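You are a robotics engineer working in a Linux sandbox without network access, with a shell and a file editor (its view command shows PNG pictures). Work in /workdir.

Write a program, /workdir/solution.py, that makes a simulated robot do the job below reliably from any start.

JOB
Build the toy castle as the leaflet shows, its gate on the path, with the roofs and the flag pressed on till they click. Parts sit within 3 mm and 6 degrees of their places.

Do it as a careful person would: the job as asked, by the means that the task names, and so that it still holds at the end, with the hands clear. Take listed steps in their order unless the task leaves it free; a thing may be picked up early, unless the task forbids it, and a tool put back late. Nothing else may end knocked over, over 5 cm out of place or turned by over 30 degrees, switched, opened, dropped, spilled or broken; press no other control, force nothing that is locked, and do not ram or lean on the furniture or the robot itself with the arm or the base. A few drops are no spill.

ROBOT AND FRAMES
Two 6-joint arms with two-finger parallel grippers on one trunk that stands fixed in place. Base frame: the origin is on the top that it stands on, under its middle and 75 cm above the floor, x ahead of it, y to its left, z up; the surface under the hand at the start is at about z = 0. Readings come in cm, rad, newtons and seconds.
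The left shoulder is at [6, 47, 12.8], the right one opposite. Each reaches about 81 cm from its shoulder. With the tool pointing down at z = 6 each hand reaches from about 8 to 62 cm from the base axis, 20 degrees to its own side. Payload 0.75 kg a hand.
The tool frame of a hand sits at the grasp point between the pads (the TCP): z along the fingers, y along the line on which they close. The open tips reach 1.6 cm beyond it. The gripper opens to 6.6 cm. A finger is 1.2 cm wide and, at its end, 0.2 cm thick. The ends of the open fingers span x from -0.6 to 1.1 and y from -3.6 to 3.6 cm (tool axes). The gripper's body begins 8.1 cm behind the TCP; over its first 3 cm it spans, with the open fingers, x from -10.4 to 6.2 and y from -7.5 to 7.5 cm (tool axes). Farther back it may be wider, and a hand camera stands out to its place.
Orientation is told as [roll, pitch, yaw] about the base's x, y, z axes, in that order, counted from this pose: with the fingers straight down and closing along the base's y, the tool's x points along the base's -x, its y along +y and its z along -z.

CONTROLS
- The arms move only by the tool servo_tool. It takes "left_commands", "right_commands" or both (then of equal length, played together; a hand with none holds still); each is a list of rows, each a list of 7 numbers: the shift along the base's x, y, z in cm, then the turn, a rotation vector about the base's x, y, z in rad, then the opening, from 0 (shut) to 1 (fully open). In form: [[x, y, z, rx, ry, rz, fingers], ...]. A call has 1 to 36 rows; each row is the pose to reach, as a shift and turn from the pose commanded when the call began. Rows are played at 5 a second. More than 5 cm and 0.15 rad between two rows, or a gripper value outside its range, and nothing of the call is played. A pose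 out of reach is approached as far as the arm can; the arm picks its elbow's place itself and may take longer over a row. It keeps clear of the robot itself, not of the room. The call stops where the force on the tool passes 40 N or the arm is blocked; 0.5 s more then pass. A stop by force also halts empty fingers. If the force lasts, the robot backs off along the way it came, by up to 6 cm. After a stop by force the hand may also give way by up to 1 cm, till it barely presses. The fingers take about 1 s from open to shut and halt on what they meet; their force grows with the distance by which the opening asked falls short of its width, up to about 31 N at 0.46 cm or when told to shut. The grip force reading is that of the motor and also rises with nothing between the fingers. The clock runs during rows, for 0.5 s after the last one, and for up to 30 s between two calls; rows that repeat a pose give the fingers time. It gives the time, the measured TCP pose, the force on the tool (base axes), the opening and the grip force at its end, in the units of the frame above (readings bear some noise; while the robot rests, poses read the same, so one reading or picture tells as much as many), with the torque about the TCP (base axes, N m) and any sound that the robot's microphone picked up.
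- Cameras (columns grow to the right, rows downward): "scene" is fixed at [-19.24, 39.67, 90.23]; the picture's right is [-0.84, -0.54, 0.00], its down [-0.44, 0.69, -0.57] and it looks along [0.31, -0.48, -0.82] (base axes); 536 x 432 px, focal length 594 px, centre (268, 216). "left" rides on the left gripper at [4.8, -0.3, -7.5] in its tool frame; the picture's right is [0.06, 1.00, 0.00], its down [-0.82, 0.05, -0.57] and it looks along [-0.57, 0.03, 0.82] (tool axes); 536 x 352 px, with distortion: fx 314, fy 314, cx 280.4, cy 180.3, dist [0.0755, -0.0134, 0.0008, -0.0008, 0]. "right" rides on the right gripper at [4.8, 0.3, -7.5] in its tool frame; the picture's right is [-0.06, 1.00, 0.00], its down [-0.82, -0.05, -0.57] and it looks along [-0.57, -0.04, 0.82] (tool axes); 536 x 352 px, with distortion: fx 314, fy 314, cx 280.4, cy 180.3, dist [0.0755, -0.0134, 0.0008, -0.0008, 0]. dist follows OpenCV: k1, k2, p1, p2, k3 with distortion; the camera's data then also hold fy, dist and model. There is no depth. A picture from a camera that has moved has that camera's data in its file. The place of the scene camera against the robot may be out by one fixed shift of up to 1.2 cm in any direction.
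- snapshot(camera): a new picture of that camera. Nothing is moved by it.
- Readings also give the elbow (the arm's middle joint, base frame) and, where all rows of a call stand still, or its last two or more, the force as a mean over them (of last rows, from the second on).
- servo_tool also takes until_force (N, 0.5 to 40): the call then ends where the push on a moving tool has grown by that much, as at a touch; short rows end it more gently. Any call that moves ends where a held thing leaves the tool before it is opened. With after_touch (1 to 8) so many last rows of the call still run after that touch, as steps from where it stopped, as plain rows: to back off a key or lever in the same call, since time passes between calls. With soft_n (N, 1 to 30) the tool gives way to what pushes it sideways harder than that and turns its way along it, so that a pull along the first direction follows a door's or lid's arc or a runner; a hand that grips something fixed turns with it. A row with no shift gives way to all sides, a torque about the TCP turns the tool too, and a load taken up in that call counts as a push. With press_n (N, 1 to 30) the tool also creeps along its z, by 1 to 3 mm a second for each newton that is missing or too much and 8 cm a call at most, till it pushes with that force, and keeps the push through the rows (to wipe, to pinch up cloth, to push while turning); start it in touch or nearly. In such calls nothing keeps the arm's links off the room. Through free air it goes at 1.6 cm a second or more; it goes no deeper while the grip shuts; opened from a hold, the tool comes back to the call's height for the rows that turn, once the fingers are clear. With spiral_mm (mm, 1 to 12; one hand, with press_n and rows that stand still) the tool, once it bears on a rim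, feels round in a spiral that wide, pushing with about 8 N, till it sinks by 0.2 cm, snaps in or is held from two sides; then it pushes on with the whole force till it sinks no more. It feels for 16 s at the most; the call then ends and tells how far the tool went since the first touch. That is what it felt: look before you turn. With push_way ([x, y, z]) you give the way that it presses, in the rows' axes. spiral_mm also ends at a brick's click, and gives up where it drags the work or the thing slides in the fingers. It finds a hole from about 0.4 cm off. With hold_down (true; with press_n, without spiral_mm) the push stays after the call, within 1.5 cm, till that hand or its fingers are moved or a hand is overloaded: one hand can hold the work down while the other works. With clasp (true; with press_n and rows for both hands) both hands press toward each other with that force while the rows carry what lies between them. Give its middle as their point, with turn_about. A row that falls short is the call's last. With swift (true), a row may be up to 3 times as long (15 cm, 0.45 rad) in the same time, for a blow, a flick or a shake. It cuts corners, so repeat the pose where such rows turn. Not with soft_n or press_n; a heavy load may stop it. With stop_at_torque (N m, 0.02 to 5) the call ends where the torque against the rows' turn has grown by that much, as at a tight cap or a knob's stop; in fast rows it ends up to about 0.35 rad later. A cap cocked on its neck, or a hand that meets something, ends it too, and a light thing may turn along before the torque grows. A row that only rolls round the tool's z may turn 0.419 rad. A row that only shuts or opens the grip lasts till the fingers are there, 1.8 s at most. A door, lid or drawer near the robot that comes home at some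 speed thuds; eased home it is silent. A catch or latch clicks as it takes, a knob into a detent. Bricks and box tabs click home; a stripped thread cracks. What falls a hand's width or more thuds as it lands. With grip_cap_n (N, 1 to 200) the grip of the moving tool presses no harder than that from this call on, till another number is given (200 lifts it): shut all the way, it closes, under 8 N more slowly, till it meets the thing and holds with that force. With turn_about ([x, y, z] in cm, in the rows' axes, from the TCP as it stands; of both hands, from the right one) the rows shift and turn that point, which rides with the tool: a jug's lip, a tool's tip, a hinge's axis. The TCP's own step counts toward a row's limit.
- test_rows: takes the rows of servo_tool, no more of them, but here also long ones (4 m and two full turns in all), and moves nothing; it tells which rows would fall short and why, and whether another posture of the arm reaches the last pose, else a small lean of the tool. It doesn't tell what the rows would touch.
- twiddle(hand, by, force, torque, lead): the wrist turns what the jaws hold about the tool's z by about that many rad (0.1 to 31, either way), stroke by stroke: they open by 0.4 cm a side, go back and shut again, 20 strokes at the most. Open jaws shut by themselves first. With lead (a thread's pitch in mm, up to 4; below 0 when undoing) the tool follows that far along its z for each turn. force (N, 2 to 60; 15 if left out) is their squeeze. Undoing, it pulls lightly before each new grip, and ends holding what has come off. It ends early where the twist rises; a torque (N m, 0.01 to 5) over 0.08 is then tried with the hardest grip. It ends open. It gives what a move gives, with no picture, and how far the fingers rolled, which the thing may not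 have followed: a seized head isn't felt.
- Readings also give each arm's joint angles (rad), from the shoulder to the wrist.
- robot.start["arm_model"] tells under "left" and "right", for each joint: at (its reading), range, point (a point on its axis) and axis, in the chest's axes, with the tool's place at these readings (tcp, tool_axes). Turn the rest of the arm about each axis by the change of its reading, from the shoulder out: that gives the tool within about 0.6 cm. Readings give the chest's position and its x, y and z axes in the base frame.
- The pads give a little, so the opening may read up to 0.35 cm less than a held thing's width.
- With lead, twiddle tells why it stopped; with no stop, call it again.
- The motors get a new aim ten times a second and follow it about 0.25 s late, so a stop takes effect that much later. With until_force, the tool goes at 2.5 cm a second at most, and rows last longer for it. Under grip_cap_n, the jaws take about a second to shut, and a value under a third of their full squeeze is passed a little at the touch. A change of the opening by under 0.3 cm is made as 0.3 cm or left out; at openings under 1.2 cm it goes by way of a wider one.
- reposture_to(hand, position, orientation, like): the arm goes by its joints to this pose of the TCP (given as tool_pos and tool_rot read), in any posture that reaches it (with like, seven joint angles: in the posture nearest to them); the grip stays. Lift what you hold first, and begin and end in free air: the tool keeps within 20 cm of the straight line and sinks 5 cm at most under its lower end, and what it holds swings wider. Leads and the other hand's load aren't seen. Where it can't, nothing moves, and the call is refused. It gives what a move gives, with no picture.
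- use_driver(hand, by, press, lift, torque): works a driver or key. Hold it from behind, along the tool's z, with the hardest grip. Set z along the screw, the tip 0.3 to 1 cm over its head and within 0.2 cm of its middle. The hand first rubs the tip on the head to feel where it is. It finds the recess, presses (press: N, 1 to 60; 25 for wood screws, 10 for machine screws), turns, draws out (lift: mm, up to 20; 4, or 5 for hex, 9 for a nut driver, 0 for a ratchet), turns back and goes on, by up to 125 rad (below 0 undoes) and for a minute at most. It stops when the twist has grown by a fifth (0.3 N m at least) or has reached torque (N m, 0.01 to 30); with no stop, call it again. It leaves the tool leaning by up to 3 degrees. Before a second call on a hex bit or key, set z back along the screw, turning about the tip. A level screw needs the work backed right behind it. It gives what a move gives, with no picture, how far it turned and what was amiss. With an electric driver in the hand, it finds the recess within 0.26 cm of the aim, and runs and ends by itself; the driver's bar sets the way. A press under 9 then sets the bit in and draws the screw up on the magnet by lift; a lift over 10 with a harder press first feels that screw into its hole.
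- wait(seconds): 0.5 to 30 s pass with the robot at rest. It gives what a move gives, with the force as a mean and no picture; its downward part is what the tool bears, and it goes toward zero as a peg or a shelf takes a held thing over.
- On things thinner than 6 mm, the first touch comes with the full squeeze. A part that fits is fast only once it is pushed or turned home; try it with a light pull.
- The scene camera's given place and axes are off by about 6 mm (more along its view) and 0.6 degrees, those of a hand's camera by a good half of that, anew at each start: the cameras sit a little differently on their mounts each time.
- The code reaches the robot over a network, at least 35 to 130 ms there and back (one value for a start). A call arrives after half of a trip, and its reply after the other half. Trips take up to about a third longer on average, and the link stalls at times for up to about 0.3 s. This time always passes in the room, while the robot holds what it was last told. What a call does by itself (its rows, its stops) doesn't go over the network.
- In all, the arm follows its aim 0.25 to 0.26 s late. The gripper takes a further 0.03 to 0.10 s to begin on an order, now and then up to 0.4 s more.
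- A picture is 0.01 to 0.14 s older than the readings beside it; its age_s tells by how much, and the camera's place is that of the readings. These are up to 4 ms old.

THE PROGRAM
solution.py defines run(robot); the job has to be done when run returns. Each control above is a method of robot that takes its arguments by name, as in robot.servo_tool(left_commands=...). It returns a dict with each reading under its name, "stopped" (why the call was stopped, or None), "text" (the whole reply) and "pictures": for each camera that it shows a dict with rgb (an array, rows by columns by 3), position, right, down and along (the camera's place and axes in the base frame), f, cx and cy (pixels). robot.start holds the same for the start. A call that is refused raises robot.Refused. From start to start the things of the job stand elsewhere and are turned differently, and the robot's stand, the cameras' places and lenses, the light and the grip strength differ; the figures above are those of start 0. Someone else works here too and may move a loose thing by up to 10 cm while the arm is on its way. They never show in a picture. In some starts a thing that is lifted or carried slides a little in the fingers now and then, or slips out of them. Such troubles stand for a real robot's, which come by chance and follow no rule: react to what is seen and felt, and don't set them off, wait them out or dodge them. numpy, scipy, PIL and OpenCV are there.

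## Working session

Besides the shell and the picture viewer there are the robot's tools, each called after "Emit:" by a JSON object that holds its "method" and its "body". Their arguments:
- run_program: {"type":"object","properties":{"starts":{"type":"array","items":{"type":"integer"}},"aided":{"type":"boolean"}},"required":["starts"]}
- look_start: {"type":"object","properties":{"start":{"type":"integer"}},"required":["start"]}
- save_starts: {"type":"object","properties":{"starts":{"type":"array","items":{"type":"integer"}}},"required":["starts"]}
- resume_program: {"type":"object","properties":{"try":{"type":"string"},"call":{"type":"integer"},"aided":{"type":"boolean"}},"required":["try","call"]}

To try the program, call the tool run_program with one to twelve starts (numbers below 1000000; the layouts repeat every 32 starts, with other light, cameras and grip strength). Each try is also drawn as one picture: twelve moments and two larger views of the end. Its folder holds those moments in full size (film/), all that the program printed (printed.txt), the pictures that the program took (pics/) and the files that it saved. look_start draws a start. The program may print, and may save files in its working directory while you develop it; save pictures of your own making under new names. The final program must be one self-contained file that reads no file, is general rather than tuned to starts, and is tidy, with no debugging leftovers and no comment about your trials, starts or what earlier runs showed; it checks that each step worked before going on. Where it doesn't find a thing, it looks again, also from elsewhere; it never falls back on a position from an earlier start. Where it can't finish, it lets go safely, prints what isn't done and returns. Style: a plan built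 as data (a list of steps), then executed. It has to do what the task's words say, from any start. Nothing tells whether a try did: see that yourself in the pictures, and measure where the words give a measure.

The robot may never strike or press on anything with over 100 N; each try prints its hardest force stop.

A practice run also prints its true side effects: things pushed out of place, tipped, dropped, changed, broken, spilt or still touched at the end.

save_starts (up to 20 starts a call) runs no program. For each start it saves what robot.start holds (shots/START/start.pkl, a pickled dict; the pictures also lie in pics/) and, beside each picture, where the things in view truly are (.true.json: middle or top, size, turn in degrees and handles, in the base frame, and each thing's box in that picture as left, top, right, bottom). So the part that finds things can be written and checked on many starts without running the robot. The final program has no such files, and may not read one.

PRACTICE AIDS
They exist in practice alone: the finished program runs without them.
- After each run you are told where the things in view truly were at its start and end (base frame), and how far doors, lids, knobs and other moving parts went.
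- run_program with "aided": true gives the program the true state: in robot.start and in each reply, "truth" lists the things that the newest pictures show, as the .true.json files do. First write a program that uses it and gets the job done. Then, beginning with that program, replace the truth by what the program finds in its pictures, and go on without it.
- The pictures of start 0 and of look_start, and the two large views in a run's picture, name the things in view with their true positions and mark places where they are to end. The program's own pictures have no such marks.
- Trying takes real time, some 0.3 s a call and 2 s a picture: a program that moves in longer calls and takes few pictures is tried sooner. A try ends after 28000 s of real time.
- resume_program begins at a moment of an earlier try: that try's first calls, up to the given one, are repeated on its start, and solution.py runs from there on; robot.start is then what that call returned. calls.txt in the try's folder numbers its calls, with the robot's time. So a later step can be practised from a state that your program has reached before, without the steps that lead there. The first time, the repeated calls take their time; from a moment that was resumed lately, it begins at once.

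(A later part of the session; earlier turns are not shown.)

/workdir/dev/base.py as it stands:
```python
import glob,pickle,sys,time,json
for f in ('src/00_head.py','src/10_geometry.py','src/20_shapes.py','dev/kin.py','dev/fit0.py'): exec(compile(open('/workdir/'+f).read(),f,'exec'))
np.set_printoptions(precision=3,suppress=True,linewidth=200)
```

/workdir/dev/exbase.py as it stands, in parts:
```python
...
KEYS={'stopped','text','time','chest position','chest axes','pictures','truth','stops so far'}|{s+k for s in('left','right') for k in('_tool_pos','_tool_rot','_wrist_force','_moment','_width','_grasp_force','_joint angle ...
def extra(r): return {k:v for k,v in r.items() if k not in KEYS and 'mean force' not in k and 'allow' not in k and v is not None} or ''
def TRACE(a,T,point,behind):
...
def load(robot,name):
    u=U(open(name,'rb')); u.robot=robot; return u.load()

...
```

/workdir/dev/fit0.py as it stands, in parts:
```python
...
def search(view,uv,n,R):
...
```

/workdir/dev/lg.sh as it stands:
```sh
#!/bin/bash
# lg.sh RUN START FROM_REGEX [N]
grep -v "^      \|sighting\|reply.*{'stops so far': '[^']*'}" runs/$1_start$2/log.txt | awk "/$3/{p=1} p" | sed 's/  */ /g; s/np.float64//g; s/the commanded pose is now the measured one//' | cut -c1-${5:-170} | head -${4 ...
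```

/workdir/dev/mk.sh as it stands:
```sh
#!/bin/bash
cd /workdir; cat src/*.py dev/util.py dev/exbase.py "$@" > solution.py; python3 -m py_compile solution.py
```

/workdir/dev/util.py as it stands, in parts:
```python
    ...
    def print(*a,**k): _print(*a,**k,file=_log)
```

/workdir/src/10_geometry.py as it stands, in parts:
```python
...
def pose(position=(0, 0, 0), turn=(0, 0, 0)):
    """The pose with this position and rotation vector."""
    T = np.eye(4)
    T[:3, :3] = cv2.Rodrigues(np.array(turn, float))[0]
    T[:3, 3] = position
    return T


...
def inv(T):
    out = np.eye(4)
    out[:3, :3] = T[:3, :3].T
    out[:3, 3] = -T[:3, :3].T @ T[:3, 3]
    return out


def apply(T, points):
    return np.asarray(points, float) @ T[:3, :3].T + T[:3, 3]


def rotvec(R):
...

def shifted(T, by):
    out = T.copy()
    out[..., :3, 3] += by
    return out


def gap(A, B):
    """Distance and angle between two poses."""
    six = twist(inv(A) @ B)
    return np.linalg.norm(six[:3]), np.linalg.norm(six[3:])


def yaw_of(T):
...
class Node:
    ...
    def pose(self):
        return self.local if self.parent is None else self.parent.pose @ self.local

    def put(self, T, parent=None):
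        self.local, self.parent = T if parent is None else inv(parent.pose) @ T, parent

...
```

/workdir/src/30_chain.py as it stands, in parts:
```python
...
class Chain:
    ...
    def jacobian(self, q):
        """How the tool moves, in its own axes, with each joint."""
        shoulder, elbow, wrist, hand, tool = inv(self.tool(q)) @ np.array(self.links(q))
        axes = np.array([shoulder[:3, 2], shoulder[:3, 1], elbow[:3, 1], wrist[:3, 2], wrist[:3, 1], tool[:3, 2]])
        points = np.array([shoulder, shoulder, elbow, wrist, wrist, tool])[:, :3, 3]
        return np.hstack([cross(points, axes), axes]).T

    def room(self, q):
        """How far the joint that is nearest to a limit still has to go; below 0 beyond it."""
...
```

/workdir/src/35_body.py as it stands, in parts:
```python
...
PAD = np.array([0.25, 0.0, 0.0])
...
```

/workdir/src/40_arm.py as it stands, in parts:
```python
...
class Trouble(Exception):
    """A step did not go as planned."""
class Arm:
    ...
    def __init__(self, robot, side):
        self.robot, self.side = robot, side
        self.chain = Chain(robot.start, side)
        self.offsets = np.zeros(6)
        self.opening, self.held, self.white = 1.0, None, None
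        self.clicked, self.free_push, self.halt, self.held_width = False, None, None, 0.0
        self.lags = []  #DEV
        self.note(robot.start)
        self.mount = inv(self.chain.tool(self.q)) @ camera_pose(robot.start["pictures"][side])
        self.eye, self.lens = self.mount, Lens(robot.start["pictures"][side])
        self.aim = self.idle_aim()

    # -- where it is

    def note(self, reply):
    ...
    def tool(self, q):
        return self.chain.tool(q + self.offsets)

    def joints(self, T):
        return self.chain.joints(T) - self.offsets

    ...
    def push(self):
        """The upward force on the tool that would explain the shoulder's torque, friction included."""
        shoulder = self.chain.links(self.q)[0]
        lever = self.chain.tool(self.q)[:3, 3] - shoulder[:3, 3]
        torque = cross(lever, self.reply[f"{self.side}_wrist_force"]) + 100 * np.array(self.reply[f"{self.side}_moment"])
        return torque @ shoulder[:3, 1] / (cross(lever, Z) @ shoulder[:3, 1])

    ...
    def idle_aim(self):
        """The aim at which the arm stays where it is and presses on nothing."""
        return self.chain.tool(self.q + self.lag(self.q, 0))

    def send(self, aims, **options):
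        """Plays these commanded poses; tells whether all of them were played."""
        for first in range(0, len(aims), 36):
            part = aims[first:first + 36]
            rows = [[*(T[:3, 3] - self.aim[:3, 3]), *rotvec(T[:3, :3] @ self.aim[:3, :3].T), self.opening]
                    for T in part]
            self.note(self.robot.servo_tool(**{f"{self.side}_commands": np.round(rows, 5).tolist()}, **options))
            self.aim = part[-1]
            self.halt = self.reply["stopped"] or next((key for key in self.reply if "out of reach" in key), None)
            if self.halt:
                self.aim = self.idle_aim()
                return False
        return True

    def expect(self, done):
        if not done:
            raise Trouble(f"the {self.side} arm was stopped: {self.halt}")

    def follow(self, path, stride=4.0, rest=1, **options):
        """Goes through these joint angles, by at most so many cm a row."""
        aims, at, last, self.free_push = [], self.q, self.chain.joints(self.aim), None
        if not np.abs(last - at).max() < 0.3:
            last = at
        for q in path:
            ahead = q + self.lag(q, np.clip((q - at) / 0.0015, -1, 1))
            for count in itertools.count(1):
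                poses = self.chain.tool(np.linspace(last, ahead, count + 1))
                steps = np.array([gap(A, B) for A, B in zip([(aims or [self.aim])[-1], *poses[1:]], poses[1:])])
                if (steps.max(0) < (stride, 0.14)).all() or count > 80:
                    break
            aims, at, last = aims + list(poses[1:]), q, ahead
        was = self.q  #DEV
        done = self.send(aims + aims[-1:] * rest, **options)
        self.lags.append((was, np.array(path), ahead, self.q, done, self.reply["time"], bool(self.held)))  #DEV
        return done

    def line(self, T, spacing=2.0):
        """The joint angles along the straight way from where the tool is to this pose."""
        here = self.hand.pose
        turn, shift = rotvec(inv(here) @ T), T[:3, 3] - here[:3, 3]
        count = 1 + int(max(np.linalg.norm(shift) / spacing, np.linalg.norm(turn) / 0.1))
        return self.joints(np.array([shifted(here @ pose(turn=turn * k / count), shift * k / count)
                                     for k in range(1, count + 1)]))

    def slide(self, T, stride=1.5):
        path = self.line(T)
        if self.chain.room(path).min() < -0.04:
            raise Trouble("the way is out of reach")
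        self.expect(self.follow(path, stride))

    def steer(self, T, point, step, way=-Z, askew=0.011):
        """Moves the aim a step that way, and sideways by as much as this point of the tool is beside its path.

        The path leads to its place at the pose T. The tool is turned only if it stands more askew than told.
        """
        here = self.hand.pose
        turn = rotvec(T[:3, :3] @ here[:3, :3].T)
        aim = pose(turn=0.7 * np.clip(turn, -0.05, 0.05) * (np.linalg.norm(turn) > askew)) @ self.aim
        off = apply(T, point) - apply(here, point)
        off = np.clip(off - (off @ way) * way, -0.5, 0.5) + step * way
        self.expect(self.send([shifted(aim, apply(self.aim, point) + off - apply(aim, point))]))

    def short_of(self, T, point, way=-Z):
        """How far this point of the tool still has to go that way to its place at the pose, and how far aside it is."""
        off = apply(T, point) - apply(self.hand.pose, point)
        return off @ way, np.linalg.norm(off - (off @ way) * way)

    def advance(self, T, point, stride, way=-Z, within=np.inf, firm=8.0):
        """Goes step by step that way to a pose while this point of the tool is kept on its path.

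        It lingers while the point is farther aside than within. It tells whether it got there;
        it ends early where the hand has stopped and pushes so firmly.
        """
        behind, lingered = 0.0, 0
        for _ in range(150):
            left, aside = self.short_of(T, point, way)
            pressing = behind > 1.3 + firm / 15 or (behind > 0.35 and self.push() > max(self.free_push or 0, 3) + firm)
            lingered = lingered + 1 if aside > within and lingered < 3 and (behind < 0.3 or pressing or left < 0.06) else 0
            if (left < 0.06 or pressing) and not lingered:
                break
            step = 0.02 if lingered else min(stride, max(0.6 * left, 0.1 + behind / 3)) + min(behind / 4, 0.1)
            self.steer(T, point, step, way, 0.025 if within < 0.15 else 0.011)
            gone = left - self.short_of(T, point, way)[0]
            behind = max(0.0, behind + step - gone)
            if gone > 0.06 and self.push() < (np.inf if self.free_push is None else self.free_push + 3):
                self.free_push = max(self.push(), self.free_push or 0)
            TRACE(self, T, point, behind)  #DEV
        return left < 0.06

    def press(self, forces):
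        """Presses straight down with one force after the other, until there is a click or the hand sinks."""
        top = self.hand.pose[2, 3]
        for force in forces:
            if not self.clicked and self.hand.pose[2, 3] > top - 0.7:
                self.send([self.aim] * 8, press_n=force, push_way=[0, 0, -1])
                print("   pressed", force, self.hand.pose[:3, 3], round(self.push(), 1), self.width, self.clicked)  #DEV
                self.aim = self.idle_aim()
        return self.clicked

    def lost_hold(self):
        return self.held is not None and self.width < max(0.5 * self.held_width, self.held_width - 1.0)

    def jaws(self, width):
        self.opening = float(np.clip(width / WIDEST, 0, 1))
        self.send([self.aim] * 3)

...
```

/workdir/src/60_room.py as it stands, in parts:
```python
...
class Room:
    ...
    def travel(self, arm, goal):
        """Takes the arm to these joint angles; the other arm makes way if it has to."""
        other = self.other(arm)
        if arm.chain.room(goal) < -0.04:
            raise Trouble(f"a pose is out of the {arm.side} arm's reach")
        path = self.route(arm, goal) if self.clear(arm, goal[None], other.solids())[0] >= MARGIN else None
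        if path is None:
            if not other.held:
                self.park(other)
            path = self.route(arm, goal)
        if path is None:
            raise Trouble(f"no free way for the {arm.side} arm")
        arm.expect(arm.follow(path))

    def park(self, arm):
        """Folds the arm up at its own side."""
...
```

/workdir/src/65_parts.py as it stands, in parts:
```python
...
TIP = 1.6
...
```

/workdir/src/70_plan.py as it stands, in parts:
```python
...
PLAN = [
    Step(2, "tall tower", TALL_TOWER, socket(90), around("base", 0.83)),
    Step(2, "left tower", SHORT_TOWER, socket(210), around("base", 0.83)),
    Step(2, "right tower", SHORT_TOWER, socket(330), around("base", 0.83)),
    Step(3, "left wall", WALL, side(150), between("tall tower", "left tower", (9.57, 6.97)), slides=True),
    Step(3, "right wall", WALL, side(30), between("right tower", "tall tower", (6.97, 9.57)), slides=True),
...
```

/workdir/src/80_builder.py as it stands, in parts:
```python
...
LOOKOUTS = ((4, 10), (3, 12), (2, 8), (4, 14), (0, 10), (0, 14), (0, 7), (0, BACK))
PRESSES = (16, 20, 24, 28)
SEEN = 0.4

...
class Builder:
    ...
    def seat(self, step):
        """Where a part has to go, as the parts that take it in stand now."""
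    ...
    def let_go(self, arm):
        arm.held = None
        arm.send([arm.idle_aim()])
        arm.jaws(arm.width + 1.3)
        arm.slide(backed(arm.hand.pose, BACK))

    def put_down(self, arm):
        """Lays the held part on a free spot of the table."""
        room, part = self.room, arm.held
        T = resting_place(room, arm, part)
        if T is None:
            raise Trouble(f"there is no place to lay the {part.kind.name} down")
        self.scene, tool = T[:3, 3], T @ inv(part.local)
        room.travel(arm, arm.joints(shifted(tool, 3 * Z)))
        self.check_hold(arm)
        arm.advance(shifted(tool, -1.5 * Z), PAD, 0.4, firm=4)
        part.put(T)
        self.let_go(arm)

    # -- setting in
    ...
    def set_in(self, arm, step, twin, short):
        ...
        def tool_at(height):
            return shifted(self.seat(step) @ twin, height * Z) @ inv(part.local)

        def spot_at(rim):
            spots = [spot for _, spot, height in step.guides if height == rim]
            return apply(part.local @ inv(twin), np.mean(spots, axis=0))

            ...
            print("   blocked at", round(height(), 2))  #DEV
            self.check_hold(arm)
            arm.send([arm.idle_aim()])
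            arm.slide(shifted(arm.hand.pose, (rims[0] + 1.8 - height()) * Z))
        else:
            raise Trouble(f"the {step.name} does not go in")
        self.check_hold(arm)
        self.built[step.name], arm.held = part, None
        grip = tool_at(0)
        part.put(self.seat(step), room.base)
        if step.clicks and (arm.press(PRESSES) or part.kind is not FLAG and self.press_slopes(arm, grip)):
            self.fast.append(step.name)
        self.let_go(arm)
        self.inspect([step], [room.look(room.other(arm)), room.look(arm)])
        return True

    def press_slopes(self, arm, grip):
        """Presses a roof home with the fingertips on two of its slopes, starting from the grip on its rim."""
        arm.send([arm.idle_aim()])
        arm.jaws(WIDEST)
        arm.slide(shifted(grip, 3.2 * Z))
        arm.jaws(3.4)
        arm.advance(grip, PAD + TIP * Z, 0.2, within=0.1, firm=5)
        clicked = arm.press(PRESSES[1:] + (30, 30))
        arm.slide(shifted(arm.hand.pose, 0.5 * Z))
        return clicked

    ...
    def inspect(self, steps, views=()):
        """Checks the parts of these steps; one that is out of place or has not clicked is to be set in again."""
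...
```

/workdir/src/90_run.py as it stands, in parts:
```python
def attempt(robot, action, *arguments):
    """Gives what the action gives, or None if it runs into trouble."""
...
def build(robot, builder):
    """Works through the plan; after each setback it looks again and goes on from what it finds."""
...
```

```bash
cd /workdir && python3 - <<'E'
import re
p='src/10_geometry.py'; s=open(p).read()
s=s.replace('''def shifted(T, by):
    out = T.copy()
    out[..., :3, 3] += by
    return out
''','''def shifted(T, by):
    out = T.copy()
    out[..., :3, 3] += by
    return out


def toward(A, B, spacing, angle):
    """The poses along the straight way from A to B, no farther apart than told."""
    turn, shift = rotvec(inv(A) @ B), B[:3, 3] - A[:3, 3]
    count = 1 + int(max(np.linalg.norm(shift) / spacing, np.linalg.norm(turn) / angle))
    return [shifted(A @ pose(turn=turn * k / count), shift * k / count) for k in range(1, count + 1)]
''')
open(p,'w').write(s)
p='src/40_arm.py'; s=open(p).read()
s=s.replace('''        """Plays these commanded poses; tells whether all of them were played."""
        for first''','''        """Plays these commanded poses; tells whether all of them were played."""
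        aims = [T for A, B in zip([self.aim, *aims], aims) for T in toward(A, B, 4.9, 0.148)]
        for first''')
s=s.replace('''                self.aim = self.idle_aim()
                return False
        return True
''','''                self.aim, self.doubt = self.idle_aim(), 1.0
                return False
        return True

    def learn_aim(self, goal):
        """Corrects what is believed about the robot's aim by where a move through free air has ended."""
        gain = self.doubt / (self.doubt + 0.1)
        self.aim = shifted(self.aim, gain * (self.chain.tool(self.q) - self.chain.tool(goal))[:3, 3])
        self.doubt = (1 - gain) * self.doubt + 0.001
''')
s=s.replace("        self.aim = self.idle_aim()\n\n    # -- where it is","        self.aim, self.doubt = self.idle_aim(), 0.01\n\n    # -- where it is")
s=s.replace('''                steps = np.array([gap(A, B) for A, B in zip([(aims or [self.aim])[-1], *poses[1:]], poses[1:])])
                if (steps.max(0) < (stride, 0.14)).all() or count > 80:
                    break
''','''                if (np.max([gap(A, B) for A, B in zip(poses, poses[1:])], axis=0) < (stride, 0.14)).all():
                    break
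''')
s=s[:s.index("    def line(self, T")]+'''    def slide(self, T, stride=1.5):
        """Goes straight to a pose."""
        path = self.joints(np.array(toward(self.hand.pose, T, 2.0, 0.1)))
        if self.chain.room(path).min() < -0.04:
            raise Trouble("the way is out of reach")
        self.expect(self.follow(path, stride))

'''+s[s.index("    def steer(self"):]
s=s[:s.index("    def press(self")]+'''    def press(self, point, most=30.0):
        """Presses straight down, step by step harder, until there is a click or the hand gives way."""
        start = self.hand.pose
        for _ in range(20):
            lifted, aside = self.short_of(start, point)
            if self.clicked or self.push() > most or -lifted > 0.5 or aside > 0.45:
                break
            self.steer(start, point, 0.17, askew=0.025)
            PRESS(self, start, point)  #DEV
        return self.clicked

'''+s[s.index("    def lost_hold"):]
s=s.replace("            if (left < 0.06 or pressing) and not lingered:","            if (left < 0.06 or pressing) and not lingered or self.clicked:")
s=s.replace("        self.lags = []  #DEV\n","").replace("        was = self.q  #DEV\n","")
s=re.sub(r"        done = self.send\(aims \+ aims\[-1:\] \* rest, \*\*options\)\n.*#DEV\n        return done\n","        return self.send(aims + aims[-1:])\n",s)
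s=s.replace("def follow(self, path, stride=4.0, rest=1, **options):","def follow(self, path, stride=4.0):").replace("def send(self, aims, **options):","def send(self, aims):").replace(".tolist()}, **options))",".tolist()}))")
open(p,'w').write(s)
p='src/60_room.py'; s=open(p).read()
s=s.replace("        arm.expect(arm.follow(path))\n","        arm.expect(arm.follow(path))\n        arm.learn_aim(goal)\n")
open(p,'w').write(s)
p='src/80_builder.py'; s=open(p).read()
s=s.replace("PRESSES = (16, 20, 24, 28)\n","")
s=s.replace("(arm.press(PRESSES) or","(arm.press(spot_at(rims[-1])) or")
s=s.replace("        grip = tool_at(0)\n        part.put(self.seat(step), room.base)\n        if step.clicks and (arm.press(spot_at(rims[-1])) or","        grip, spot = tool_at(0), spot_at(rims[-1])\n        part.put(self.seat(step), room.base)\n        if step.clicks and (arm.press(spot) or")
s=s.replace("arm.press(PRESSES[1:] + (30, 30))","arm.press(PAD + TIP * Z, 33.0)")
s=s.replace("        self.let_go(arm)\n        self.inspect(","        self.let_go(arm)\n        self.inspect(")
s=s.replace("        arm.held = None\n        arm.send([arm.idle_aim()])\n        arm.jaws(arm.width + 1.3)","        arm.held, arm.clicked = None, False\n        arm.send([arm.idle_aim()])\n        arm.jaws(arm.width + 1.3)")
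open(p,'w').write(s)
E
grep -n "\.line(\|rest=\|clicked" src/*.py
cat >> dev/exbase.py <<'E'
def PRESS(a,T,point):
    off=apply(a.hand.pose,point)-apply(T,point); R=a.chain.tool(a.q)[:3,:3]
    w=np.r_[R.T@a.reply[a.side+'_wrist_force'],100*R.T@np.array(a.reply[a.side+'_moment'])]
    print(f'    p {off[0]*10:5.1f} {off[1]*10:5.1f} z{off[2]*10:5.1f} P{a.push():5.1f} w{a.width}',np.round(a.reply[a.side+'_wrist_force']),(rotvec(a.hand.pose[:3,:3]@T[:3,:3].T)*1000).round(0))
    print('      KP',*((a.chain.joints(a.aim)-a.q)*1000).round(1),*(a.chain.jacobian(a.q).T@w).round(0))
E
cat > dev/full.py <<'E'
_run=run
def _resume(robot,path):
    b=load(robot,path); room=b.room
    for a in room.arms:
        a.__dict__.setdefault('doubt',0.01); a.clicked=False
    PATCH(b)
    build(robot,b)
    for arm in room.arms:
        if arm.held: attempt(robot,b.put_down,arm)
    for arm in room.arms: attempt(robot,room.park,arm)
    print('built',list(b.built),'fast',b.fast); _print(len(b.built),'built; fast',b.fast)
def PATCH(b):
    P={s.name:s for s in PLAN}
def run(robot):
    import traceback,json
    try:
        t=robot.start.get('time',0)
        if t>1:
            idx=json.load(open('/workdir/dev/resume.json')); k=min(idx,key=lambda k:abs(float(k)-t)); print('resume',t,idx[k]); _resume(robot,idx[k])
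        else: _run(robot)
    except Exception: print(traceback.format_exc()); _print('CRASH',traceback.format_exc()[-600:])
E
cat > dev/rs.py <<'E'
import sys,re,json,os
f='/workdir/dev/resume.json'; idx=json.load(open(f)) if os.path.exists(f) else {}
for spec in sys.argv[1:]:
    run,st,n=spec.split('/'); d=f'/workdir/runs/{run}_start{st}'
    t=float(re.search(rf'SAVED {n} t (\S+)',open(d+'/log.txt').read())[1])
    calls=[l.split() for l in open(d+'/calls.txt')]
    c=min((l for l in calls if l[-1]!='snapshot'),key=lambda l:abs(float(l[1])-t))
    idx[str(t)]=f'{d}/s{n}.pkl'; print(f'{run}_start{st}',c,t)
json.dump(idx,open(f,'w'))
E
sed -i "s/def extra(r): return {k:v for k,v in r.items() if k not in KEYS and/def extra(r): return {k:v for k,v in r.items() if k not in KEYS and k!='stops so far' and/" dev/exbase.py; grep -n "^KEYS\|^def extra" dev/exbase.py | cut -c1-200
python3 dev/rs.py 021/0/8 021/2/7 021/7/7 021/25/8 021/5/7 021/4/7; dev/mk.sh dev/full.py
```

```text
src/40_arm.py:21:        self.clicked, self.free_push, self.halt, self.held_width = False, None, None, 0.0
src/40_arm.py:33:        self.clicked = self.clicked or any(sound in str(reply.get("heard")) for sound in ("snap", "click"))
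src/40_arm.py:156:            if (left < 0.06 or pressing) and not lingered or self.clicked:
src/40_arm.py:172:            if self.clicked or self.push() > most or -lifted > 0.5 or aside > 0.45:
src/40_arm.py:176:        return self.clicked
src/80_builder.py:177:        arm.held, arm.clicked = None, False
src/80_builder.py:257:            print("   sunk", round(height() - short, 2), arm.clicked)  #DEV
src/80_builder.py:260:        self.scene, arm.clicked = self.seat(step)[:3, 3], False
src/80_builder.py:270:            if all(enter(rim) for rim in rims) and sink() or arm.clicked:
src/80_builder.py:295:        clicked = arm.press(PAD + TIP * Z, 33.0)
src/80_builder.py:297:        return clicked
src/80_builder.py:315:        """Checks the parts of these steps; one that is out of place or has not clicked is to be set in again."""
18:KEYS={'stopped','text','time','chest position','chest axes','pictures','truth','stops so far'}|{s+k for s in('left','right') for k in('_tool_pos','_tool_rot','_wrist_force','_moment','_width','_gra
19:def extra(r): return {k:v for k,v in r.items() if k not in KEYS and k!='stops so far' and 'mean force' not in k and 'allow' not in k and v is not None} or ''
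021_start0 ['668', '771.7', 's', 'servo_tool'] 771.7
021_start2 ['536', '630.0', 's', 'servo_tool'] 630.0
021_start7 ['445', '564.5', 's', 'servo_tool'] 564.5
021_start25 ['518', '644.6', 's', 'servo_tool'] 644.6
021_start5 ['577', '729.4', 's', 'servo_tool'] 729.4
021_start4 ['490', '625.7', 's', 'servo_tool'] 625.7
```

Emit:
{"method": "resume_program", "body": {"try": "021_start0", "call": 668}}

```text
start 0: the program ran to its end; ended at 1109 s after 299 calls; force stops 0; side effects: none; picture: runs/022_start0/film.png
truly, at the start (base frame, cm): castle base middle [26.9, -5.2, 0.7], turned 169.0 degrees; short tower middle [33.3, 12.7, 3.9], turned -153.0 degrees; short tower middle [38.5, 38.5, 3.9], turned 137.0 degrees; tall tower middle [9.3, 2.7, 5.2], turned -165.0 degrees; castle wall middle [28.7, -27.1, 3.6], turned -86.0 degrees; castle wall middle [33.7, -26.8, 3.6], turned -86.0 degrees; gate wall middle [9.9, -22.4, 2.9], turned 79.0 degrees; portcullis middle [38.3, -36.8, 4.6], turned -86.0 degrees; tower roof middle [46.0, 26.9, 2.5], turned 130.0 degrees; tower roof middle [19.9, 16.3, 2.5], turned 117.0 degrees; tower roof middle [27.4, 27.6, 2.5], turned -93.0 degrees; toy flag middle [26.6, -39.3, 0.9], turned -105.0 degrees; leaflet middle [54.9, -13.1, 13.3], turned -86.0 degrees; slotted board middle [34.0, -30.7, 1.2], turned -86.0 degrees
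truly, at the end (base frame, cm): castle base middle [27.4, -5.4, 0.7], turned 170.0 degrees; short tower middle [34.9, -1.1, 4.4], turned -160.0 degrees; short tower middle [22.1, 1.2, 4.4], turned -40.0 degrees; tall tower middle [26.5, -11.0, 5.7], turned 80.0 degrees; castle wall middle [30.7, -6.0, 4.0], turned -130.0 degrees; castle wall middle [24.3, -4.9, 4.0], turned 110.0 degrees; gate wall middle [28.4, 0.1, 4.2], turned 170.0 degrees; portcullis middle [28.4, 0.2, 5.0], turned 170.0 degrees; tower roof middle [22.1, 1.2, 10.2], turned 81.0 degrees; tower roof middle [34.9, -1.1, 10.2], turned 140.0 degrees; tower roof middle [26.5, -11.0, 12.8], turned -40.0 degrees; toy flag middle [26.7, -9.8, 17.2], turned 78.0 degrees; slotted board middle [34.1, -30.8, 1.2], turned -86.0 degrees
12 built; fast ['left roof', 'right roof', 'red roof', 'flag']
```

```bash
cd /workdir && dev/lg.sh 022 0 resume 130 140
```

```text
resume 771.7 /workdir/runs/021_start0/s8.pkl
SAVED 0 t 771.7 cpu 1 things 14
===== left roof pick left 1.3 [ 0.31 0.55 1.88 83.33 -144.33 10.97]
 [0] t780 spot 0.63 0.73 [-0.05 -0.17 0.21 0.39 -0.26 -0.09]
 [1] t783 spot 0.55 0.68 [ 0.03 -0.02 0.01 -0.21 0.1 0.15]
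 gripped 5.12 5.2 [ 0.03 0.06 -0.03 -0.34 -0.3 -0.3 ] 30.7
 put 0.1 0.0
 [2] t802 watch [0.64 0.78 0.69] [-0.16 0.11 -0.17 0.26 -0.15 0.37]
 sunk 0.08 False
 p 0.0 -0.1 z -0.1 P 16.2 w5.12 [ 6. -7. 16.] [-2. 1. 2.]
 p -0.0 0.1 z -0.2 P 16.0 w5.12 [ 6. -8. 16.] [-7. -2. 3.]
 p -0.0 -0.0 z -0.2 P 13.4 w5.12 [ 1. -1. 14.] [-8. -2. 3.]
 p 0.2 -0.5 z -0.0 P 17.1 w5.12 [ 4. -3. 18.] [-11. -3. 4.]
 p 0.2 -1.0 z -0.5 P 17.8 w5.12 [ 4. -5. 18.] [-13. -5. 4.]
 p 0.1 -0.6 z -0.4 P 19.0 w5.12 [ 6. -6. 19.] [-19. -9. 5.]
 p 0.1 -0.5 z -0.5 P 19.0 w5.12 [ 5. -8. 19.] [-22. -9. 6.]
 p 0.3 -0.5 z -0.6 P 19.7 w5.12 [ 4. -6. 20.] [-23. -10. 6.]
 p -0.2 -0.3 z -0.4 P 12.3 w5.12 [-6. 10. 13.] [-21. -6. 3.]
 p -0.0 -0.4 z -0.4 P 14.3 w5.12 [-5. 7. 14.] [-20. -7. 2.]
 p 0.1 -0.4 z -0.4 P 18.1 w5.12 [ 1. -4. 18.] [-21. -8. 1.]
 p 0.4 -0.6 z -0.6 P 21.2 w5.12 [ 2. -3. 22.] [-22. -9. 2.]
 reply left 827.9 {'heard': 'snap'}
 p -0.3 -0.4 z -1.6 P 23.8 w5.12 [ 4. -7. 24.] [-25. -8. 3.]
 [4] t832 seated left roof 0.63 0.02 [ 0.01 -0.02 -0.02 -0.47 0.23 0.55]
SAVED 1 t 832.0 cpu 4 things 14
===== right roof pick left 1.0 [ 0.29 0.5 1.69 83.33 -144.33 10.97]
 [6] t840 spot 0.75 0.79 [-0.08 0.05 0.13 -0.15 -0.22 0.03]
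 [7] t844 spot 0.66 0.74 [ 0.02 0.04 -0.04 0.02 0.16 -0.01]
 gripped 5.12 5.2 [ 0.01 0.04 0.03 -0.19 -0.16 0.06] 30.6
 put 0.3 0.0
 [8] t860 watch [0.72 0.81 0.77] [-0.03 -0.19 0.04 -0.02 -0.67 0.2 ]
 sunk 0.16 False
 p 0.0 -0.1 z -0.4 P 13.5 w5.12 [ 5. -9. 14.] [-1. -1. 1.]
 p -0.1 -0.2 z -0.4 P 14.9 w5.12 [ 6. -10. 15.] [-7. -2. 3.]
 p -0.2 -0.4 z -0.5 P 15.3 w5.12 [ 4. -10. 15.] [-8. -3. 2.]
 p -0.2 -0.4 z -0.5 P 15.9 w5.12 [ 4. -8. 16.] [-9. -3. 2.]
 p -0.2 -0.6 z -0.6 P 16.1 w5.12 [ 5. -10. 16.] [-13. -4. 2.]
 p -0.2 -0.6 z -0.7 P 17.3 w5.12 [ 3. -9. 18.] [-19. -6. 0.]
 reply left 880.3 {'heard': 'snap'}
 p -0.4 -0.2 z -1.2 P 18.3 w5.12 [ 3. -5. 19.] [-21. -6. 1.]
 [10] t885 seated right roof 0.77 0.16 [ 0.03 -0.11 0.09 0.15 0.49 1.17]
SAVED 2 t 884.6 cpu 7 things 14
===== red roof pick left 2.1 [ 0.97 -0. 1.67 -0. -150. -0. ]
 [12] t893 spot 0.84 0.84 [ 0.02 -0.02 0.11 -0.11 -0.06 0.02]
 [13] t896 spot 0.89 0.86 [ 0.03 0.02 0.01 -0.08 0.06 -0.15]
 gripped 5.12 5.2 [ 0. 0.07 0.13 -0.66 0.2 -0.5 ] 30.8
 put 0.8 0.0
 [14] t918 watch [0.83 0.8 0.83] [ 0.07 0.01 -0.08 -0.54 -0.66 0.13]
 sunk 0.08 False
 p 0.0 -0.4 z 0.0 P 3.2 w5.12 [-2. 4. 4.] [-2. -1. 0.]
 p -0.0 -1.1 z 0.2 P 6.6 w5.12 [ 2. -3. 7.] [-5. 0. 2.]
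 p 0.0 -2.1 z 0.2 P 12.3 w5.12 [ 5. -9. 13.] [-11. 2. 6.]
 p -0.4 -0.4 z -0.9 P 12.1 w5.12 [ 5. -10. 13.] [-15. 2. 6.]
 p -0.4 -0.4 z -0.9 P 12.4 w5.12 [ 5. -9. 13.] [-16. 1. 5.]
 p -0.4 -0.6 z -1.1 P 13.1 w5.12 [ 4. -9. 14.] [-19. 2. 5.]
 p -0.2 -0.8 z -1.1 P 14.3 w5.12 [ 4. -9. 15.] [-23. 2. 5.]
 p -0.2 -0.7 z -1.2 P 15.0 w5.12 [ 4. -10. 15.] [-26. 1. 5.]
 p -0.4 0.2 z -1.1 P 10.1 w5.12 [-1. 1. 10.] [-22. -1. 3.]
 p -0.0 0.3 z -0.9 P 8.7 w5.12 [-4. 9. 9.] [-21. -4. 2.]
 p 0.1 0.3 z -0.9 P 10.4 w5.12 [-2. 5. 11.] [-20. -7. 1.]
 p 0.1 0.1 z -0.8 P 11.3 w5.12 [-2. 4. 12.] [-21. -7. 1.]
 p 0.2 -0.3 z -0.9 P 14.1 w5.12 [-1. 1. 15.] [-22. -8. 2.]
 p 0.1 -0.6 z -0.8 P 16.3 w5.12 [ 2. -3. 17.] [-24. -10. 2.]
 p -0.4 -0.0 z -0.9 P 11.5 w5.12 [-6. 12. 12.] [-16. -3. -2.]
 p -0.3 -0.2 z -0.9 P 13.2 w5.12 [-4. 11. 14.] [-15. -3. -2.]
 p -0.2 -0.4 z -0.9 P 16.8 w5.12 [ 1. -1. 17.] [-16. -3. -2.]
 p 0.0 -0.6 z -0.9 P 19.4 w5.12 [ 0. -2. 20.] [-18. -3. -1.]
 reply left 953.1 {'heard': 'snap'}
 p -0.5 -0.7 z -2.1 P 22.2 w5.12 [ 2. -6. 23.] [-20. 1. -0.]
 [16] t957 seated red roof 0.86 0.06 [-0.05 -0.03 -0.01 -0.12 -0.34 -0.38]
SAVED 3 t 957.0 cpu 10 things 14
===== flag pick right 7.4 [ -0.16 1.18 0.02 63.35 -54. 80.06]
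 [18] t968 spot 0.84 0.84 [ 0.32 0.18 -0.08 -0.25 -2.4 -0.26]
 [19] t971 spot 0.87 0.85 [-0. 0.14 0.04 1.62 -0.05 -1.23]
 gripped 1.22 1.3 [ 0.02 0.03 0.04 0.29 0.36 -0.17] 31.4
 handover 5.3 [ 0.6 0. 5.35 166.3 0. -68.88] [ 39.2 -1.55 15.44 -47.96 -78.29 -146.21]
 [20] t990 spot 0.78 0.79 [ 0.16 0.03 -0.05 3.02 0.38 -2.25]
 [21] t994 spot 0.71 0.76 [ 0.2 -0.02 0.17 -0.07 -0.3 -1.17]
 gripped 0.35 0.48 [ 0.02 -0.08 -0. -0.24 -0.08 -0.04] 31.1
 put 1.3 0.0
 [22] t1018 watch [0.77 0.8 0.75] [-0.23 0.23 -0.14 -0.28 0.65 -0.99]
 sunk 0.52 False
 blocked at 0.52
 [24] t1042 watch [0.71 0.81 0.76] [-0.02 0.02 -0.02 0.09 0.03 -0.32]
 sunk 0.48 False
 blocked at 0.48
 [26] t1064 watch [0.8 0.8 0.86] [ 0.05 -0.14 0.11 0.04 -0.12 -0.19]
 reply left 1078.5 {'heard': 'snap'}
 sunk -0.08 True
 [28] t1083 seated flag 0.85 0.12 [-0.09 -0.03 -0.03 0.13 -0.42 -0.68]
SAVED 4 t 1082.6 cpu 16 things 14
 [30] t1101 seated tall tower 0.84 0.12 [-0.01 -0.12 0.09 -0.42 -0.25 0.14]
 [30] t1101 seated left tower 0.83 0.18 [-0.05 0.13 0.15 0.77 0.22 0.38]
 [30] t1101 seated right tower 0.73 0.15 [ 0.05 -0.02 0.13 0.38 0.05 0.7 ]
 [30] t1101 seated left wall 0.73 0.08 [ 0.03 -0.1 0.04 -0.66 -0.46 -0.13]
 [30] t1101 seated right wall 0.8 0.07 [0.04 0.07 0.03 0.48 0.09 0.06]
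 [30] t1101 seated gate 0.88 0.05 [0.02 0.03 0.04 0.56 0.03 0.16]
 [30] t1101 seated portcullis 0.68 0.18 [ 0.05 -0.1 0.12 0.41 0.08 0.18]
 [30] t1101 seated left roof 0.79 0.13 [-0.04 0.05 0.1 -0.36 -0.17 0.13]
 [30] t1101 seated right roof 0.82 0.13 [ 0.06 -0.04 0.11 0.23 -0.13 0.99]
 [30] t1101 seated red roof 0.82 0.12 [-0.04 -0.04 0.07 0.55 -0.53 -0.29]
 [30] t1101 seated flag 0.87 0.15 [-0.07 -0.06 0.09 -0.25 -0.53 -1.14]
built ['base', 'tall tower', 'left tower', 'right tower', 'left wall', 'right wall', 'gate', 'portcullis', 'left roof', 'right roof', 'red r
```

View /workdir/runs/022_start0/film.png

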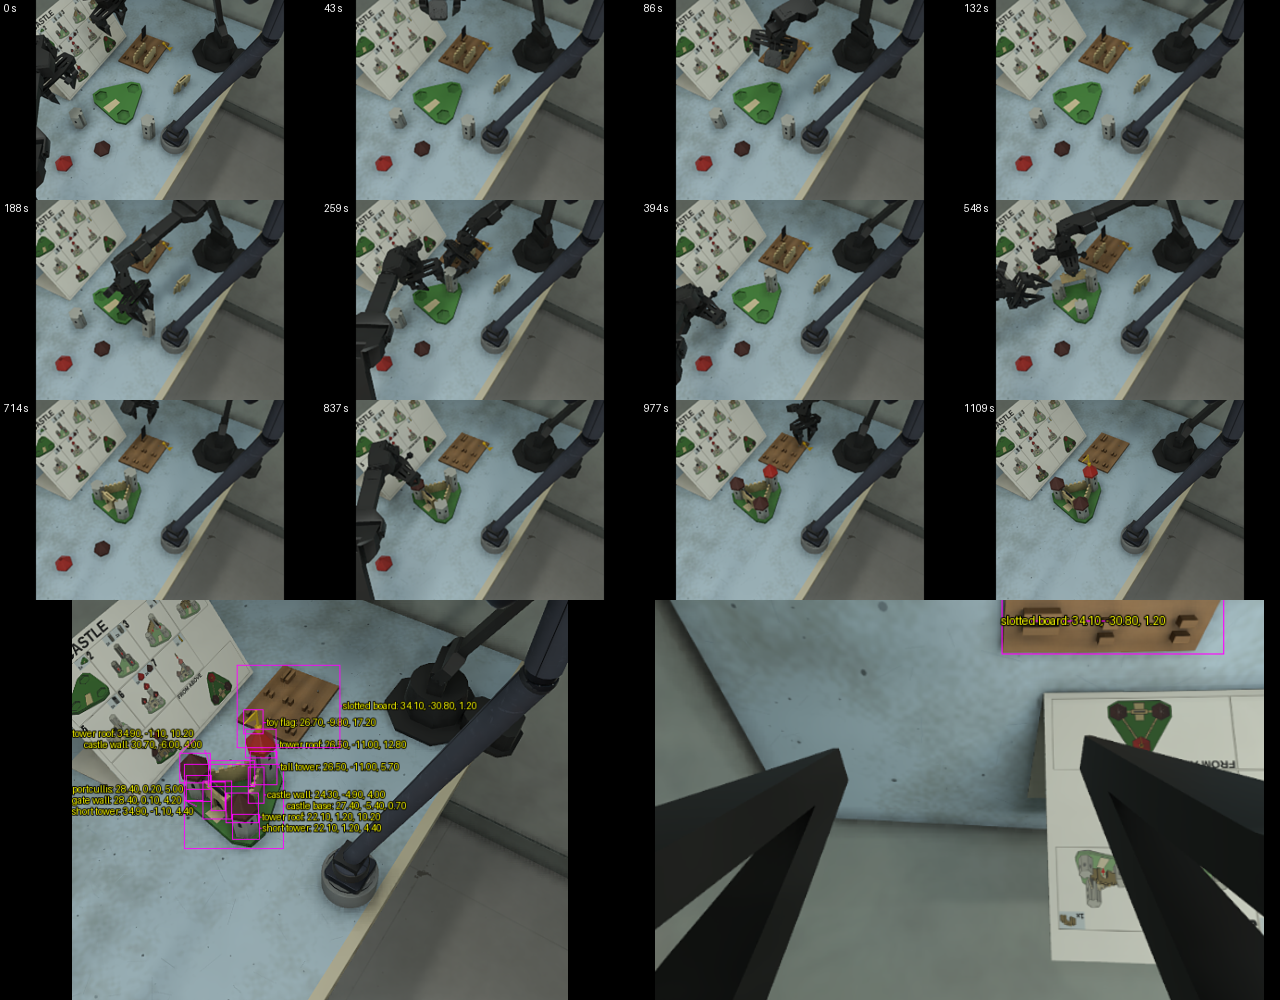

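```bash
cd /workdir && grep KP runs/022_start0/log.txt | python3 -c "
import sys,numpy as np
A=np.array([list(map(float,l.split()[1:])) for l in sys.stdin]); np.set_printoptions(precision=1,suppress=True,linewidth=150)
for g in (A[:13],A[13:20],A[20:]):
    print([ (round(np.polyfit(g[:,j],g[:,6+j],1)[0]/100*1000), round(np.corrcoef(g[:,j],g[:,6+j])[0,1],2)) for j in range(6)])
print(A[20:])
"; awk '/\[22\]/{p=1} p' runs/022_start0/log.txt | sed 's/  */ /g' | cut -c1-100 | head -90
```

```text
[(-107, np.float64(-0.12)), (-48, np.float64(-0.28)), (-399, np.float64(-0.8)), (-47, np.float64(-0.74)), (158, np.float64(0.73)), (-3, np.float64(-0.17))]
[(-163, np.float64(-0.72)), (-125, np.float64(-0.99)), (-2, np.float64(-0.02)), (-87, np.float64(-0.66)), (-54, np.float64(-0.28)), (-5, np.float64(-0.16))]
[(-102, np.float64(-0.31)), (-101, np.float64(-0.53)), (-391, np.float64(-0.91)), (-45, np.float64(-0.69)), (157, np.float64(0.64)), (1, np.float64(0.05))]
[[   -4.6    -7.3    -5.8     6.6     1.3    -5.6    -9.   -197.    -18.     -2.     80.      4. ]
 [   -4.2    -8.2     0.8     7.5    -1.2    -2.6     8.   -403.   -317.    -33.    -86.      3. ]
 [   -3.5   -10.5     8.1    10.2    -0.1     1.6    80.   -750.   -672.    -66.   -246.     -5. ]
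 [   -3.1    -7.9     3.9    13.5     4.9    -1.8    94.   -736.   -688.    -64.   -260.     -4. ]
 [   -2.1    -7.1     8.     12.4     1.     -0.2    80.   -755.   -672.    -68.   -240.     -4. ]
 [   -1.8    -6.1    10.1    14.6     0.2    -0.5    51.   -794.   -698.    -80.   -242.     -6. ]
 [   -1.1    -5.     12.4    15.5     0.6     0.5    16.   -867.   -743.    -98.   -249.    -10. ]
 [   -0.4    -4.2    15.4    16.1    -0.2     1.1    53.   -911.   -795.    -95.   -278.     -6. ]
 [   -1.4     7.3    -3.9    25.8    19.4    -7.2   -37.   -611.   -356.    -92.    -65.    -18. ]
 [   -0.5    10.3    -1.8    21.1    15.6    -5.    -66.   -529.   -133.    -70.     89.    -18. ]
 [   -0.2    12.3     0.8    17.4    11.     -3.5   -19.   -632.   -269.    -73.     40.    -16. ]
 [   -0.4    14.7     2.4    16.8     8.5    -2.3   -40.   -686.   -334.    -77.     11.    -11. ]
 [   -0.3    15.5     5.9    15.4     6.     -0.9   -57.   -858.   -494.    -97.    -49.    -10. ]
 [    0.3    16.5     9.6    13.9     4.2     1.     75.   -989.   -688.    -82.   -163.     -9. ]
 [   -0.8    22.7     1.     21.2    12.3    -6.1  -106.   -698.   -158.    -82.    137.     -9. ]
 [   -0.     23.8     4.9    19.6     7.6    -3.4   -45.   -801.   -257.    -74.    107.     -9. ]
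 [    0.6    24.9     8.5    18.5     4.3    -1.9    11.  -1021.   -661.   -103.   -130.     -8. ]
 [    1.     25.5    12.5    18.1     2.2     0.9    -7.  -1181.   -768.   -119.   -154.    -11. ]
 [    1.1    24.2    15.7    22.     -0.2     1.8     7.  -1352.   -967.   -159.   -239.    -20. ]]
 [22] t1018 watch [0.77 0.8 0.75] [-0.23 0.23 -0.14 -0.28 0.65 -0.99]
 -0.3 -0.2 z 1.8 b 0.9 P 2.0/ 0.0 [2. 1. 1.]
 -1.2 -0.2 z 0.5 b 1.2 P 4.2/ 4.2 [ 2. 2. -1.]
 -1.2 -0.2 z 8.8 b 0.0 P 3.7/ 4.2 [ 2. 2. -3.]
 0.7 0.5 z 7.5 b 0.0 P 0.0/ 4.2 [ 4. 2. -0.]
 0.9 0.6 z 6.1 b 0.0 P -0.8/ 4.2 [ 6. 4. -0.]
 1.0 0.4 z 5.7 b 0.7 P 1.4/ 4.2 [ 7. 4. -0.]
 1.1 0.1 z 5.6 b 0.9 P 2.5/ 4.2 [6. 4. 0.]
 -0.1 -0.6 z 3.8 b 0.0 P 3.7/ 4.2 [6. 4. 0.]
 -0.2 -0.4 z 3.3 b 0.0 P 2.4/ 4.2 [7. 4. 0.]
 -0.1 -1.0 z 3.3 b 1.2 P 2.8/ 4.2 [6. 3. 1.]
 -0.3 -0.3 z 0.9 b 0.0 P 3.1/ 4.2 [8. 5. 2.]
 -0.5 -0.5 z 0.7 b 0.7 P 3.8/ 4.2 [ 6. 4. -0.]
 -0.5 -1.2 z 0.6 b 0.9 P 7.1/ 4.2 [2. 7. 1.]
 -0.5 -1.1 z 0.6 b 1.1 P 8.2/ 4.2 [-2. 11. 2.]
 -0.6 -0.4 z 0.5 b 1.1 P 7.8/ 4.2 [-4. 12. 3.]
 -0.1 -0.4 z 2.0 b 1.2 P 9.1/ 4.2 [-5. 6. 4.]
 0.0 -0.4 z 2.0 b 2.9 P 9.1/ 4.2 [-6. 5. 5.]
 -0.1 -0.5 z 1.9 b 5.5 P 9.4/ 4.2 [-9. 4. 5.]
 0.0 -0.8 z 2.0 b 9.5 P 9.7/ 4.2 [-15. 3. 6.]
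 0.0 -0.2 z 2.2 b14.8 P 8.9/ 4.2 [-20. -3. 2.]
 0.3 0.0 z 2.1 b21.7 P 10.8/ 4.2 [-17. -3. 6.]
 0.3 0.8 z 20.3 b 2.2 P 9.7/ 4.2 [-7. -5. 4.]
 0.3 0.6 z 20.2 b 4.6 P 12.1/ 4.2 [-7. -5. 3.]
 sunk 0.52 False
 blocked at 0.52
 [24] t1042 watch [0.71 0.81 0.76] [-0.02 0.02 -0.02 0.09 0.03 -0.32]
 2.0 -1.7 z 6.7 b 4.3 P 4.0/ 0.0 [ -5. -11. 5.]
 -1.2 -1.0 z 2.7 b 5.4 P 3.8/ 3.8 [-3. -1. -4.]
 -0.3 -0.6 z -1.6 b 4.8 P 4.4/ 4.4 [-4. -1. -3.]
 0.4 0.2 z 4.3 b 0.0 P 4.1/ 4.4 [-1. 0. -3.]
 0.6 0.5 z 2.5 b 0.0 P 4.2/ 4.4 [-0. 0. -2.]
 0.5 0.6 z 2.2 b 0.0 P 2.8/ 4.4 [ 0. 1. -1.]
 0.7 0.2 z 2.1 b 0.1 P 1.9/ 4.4 [-1. 0. -0.]
 -0.7 -0.3 z 2.2 b 0.4 P 0.5/ 4.4 [-1. 1. -2.]
 -0.7 -0.4 z 2.1 b 1.6 P 2.3/ 4.4 [-1. 1. -1.]
 -0.5 -0.8 z 2.1 b 1.8 P 3.6/ 4.4 [-3. -1. -3.]
 0.0 -0.3 z 0.6 b 0.5 P 3.8/ 4.4 [-3. 1. -2.]
 0.2 -1.6 z 2.0 b 1.2 P 6.5/ 4.4 [-10. 6. 1.]
 0.1 -1.5 z 1.9 b 2.8 P 8.2/ 4.4 [-10. 6. 1.]
 0.4 -0.4 z 2.0 b 5.5 P 8.7/ 4.4 [-5. 2. 4.]
 0.4 -0.1 z 2.0 b 9.3 P 11.5/ 4.4 [-9. -0. 6.]
 -0.1 -0.8 z 1.9 b14.3 P 13.4/ 4.4 [-18. -3. 10.]
 -0.8 0.3 z 19.8 b 1.9 P 8.8/ 4.4 [-16. -4. 3.]
 -0.8 0.7 z 19.8 b 4.5 P 7.4/ 4.4 [-10. -4. -2.]
 -0.7 0.5 z 19.8 b 7.4 P 11.2/ 4.4 [-8. -5. -4.]
 sunk 0.48 False
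 blocked at 0.48
 [26] t1064 watch [0.8 0.8 0.86] [ 0.05 -0.14 0.11 0.04 -0.12 -0.19]
 0.5 -1.4 z 4.3 b 1.8 P 3.9/ 3.9 [-3. -4. 4.]
 0.4 -0.9 z 1.0 b 1.5 P 3.3/ 3.9 [-3. -2. 4.]
 -0.4 0.4 z -4.6 b 0.0 P 3.4/ 3.9 [3. 1. 4.]
 0.9 0.6 z 4.2 b 1.5 P 3.9/ 3.9 [ 1. -0. 4.]
 1.2 0.6 z 3.2 b 0.7 P 2.8/ 3.9 [ 2. -0. 5.]
 0.9 0.3 z 3.0 b 0.7 P 1.2/ 3.9 [ 1. -0. 5.]
 -0.6 -0.5 z 2.8 b 0.7 P 2.1/ 3.9 [1. 2. 6.]
 -0.3 -0.8 z 2.8 b 2.1 P 3.7/ 3.9 [-1. 1. 7.]
 -0.3 -0.8 z 2.4 b 1.9 P 4.1/ 3.9 [-1. -0. 7.]
 -0.7 0.1 z -0.4 b 0.0 P 4.1/ 4.1 [3. 2. 7.]
 -1.0 0.3 z -1.0 b 0.0 P 1.2/ 4.1 [4. 2. 6.]
 0.0 0.2 z 18.7 b 2.2 P 2.7/ 4.1 [1. 0. 4.]
 0.5 -0.2 z 18.0 b 4.1 P 1.4/ 4.1 [-1. -2. 4.]
 0.0 -0.6 z 15.4 b 4.5 P 5.7/ 5.7 [-4. 3. 6.]
 reply left 1078.5 {'heard': 'snap'}
 -0.2 -1.0 z 14.2 b 6.3 P 6.4/ 6.4 [-6. 3. 7.]
 sunk -0.08 True
 [28] t1083 seated flag 0.85 0.12 [-0.09 -0.03 -0.03 0.13 -0.42 -0.68]
SAVED 4 t 1082.6 cpu 16 things 14
 [30] t1101 seated tall tower 0.84 0.12 [-0.01 -0.12 0.09 -0.42 -0.25 0.14]
 [30] t1101 seated left tower 0.83 0.18 [-0.05 0.13 0.15 0.77 0.22 0.38]
 [30] t1101 seated right tower 0.73 0.15 [ 0.05 -0.02 0.13 0.38 0.05 0.7 ]
 [30] t1101 seated left wall 0.73 0.08 [ 0.03 -0.1 0.04 -0.66 -0.46 -0.13]
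 [30] t1101 seated right wall 0.8 0.07 [0.04 0.07 0.03 0.48 0.09 0.06]
 [30] t1101 seated gate 0.88 0.05 [0.02 0.03 0.04 0.56 0.03 0.16]
 [30] t1101 seated portcullis 0.68 0.18 [ 0.05 -0.1 0.12 0.41 0.08 0.18]
 [30] t1101 seated left roof 0.79 0.13 [-0.04 0.05 0.1 -0.36 -0.17 0.13]
 [30] t1101 seated right roof 0.82 0.13 [ 0.06 -0.04 0.11 0.23 -0.13 0.99]
 [30] t1101 seated red roof 0.82 0.12 [-0.04 -0.04 0.07 0.55 -0.53 -0.29]
 [30] t1101 seated flag 0.87 0.15 [-0.07 -0.06 0.09 -0.25 -0.53 -1.14]
built ['base', 'tall tower', 'left tower', 'right tower', 'left wall', 'right wall', 'gate', 'portcu
```

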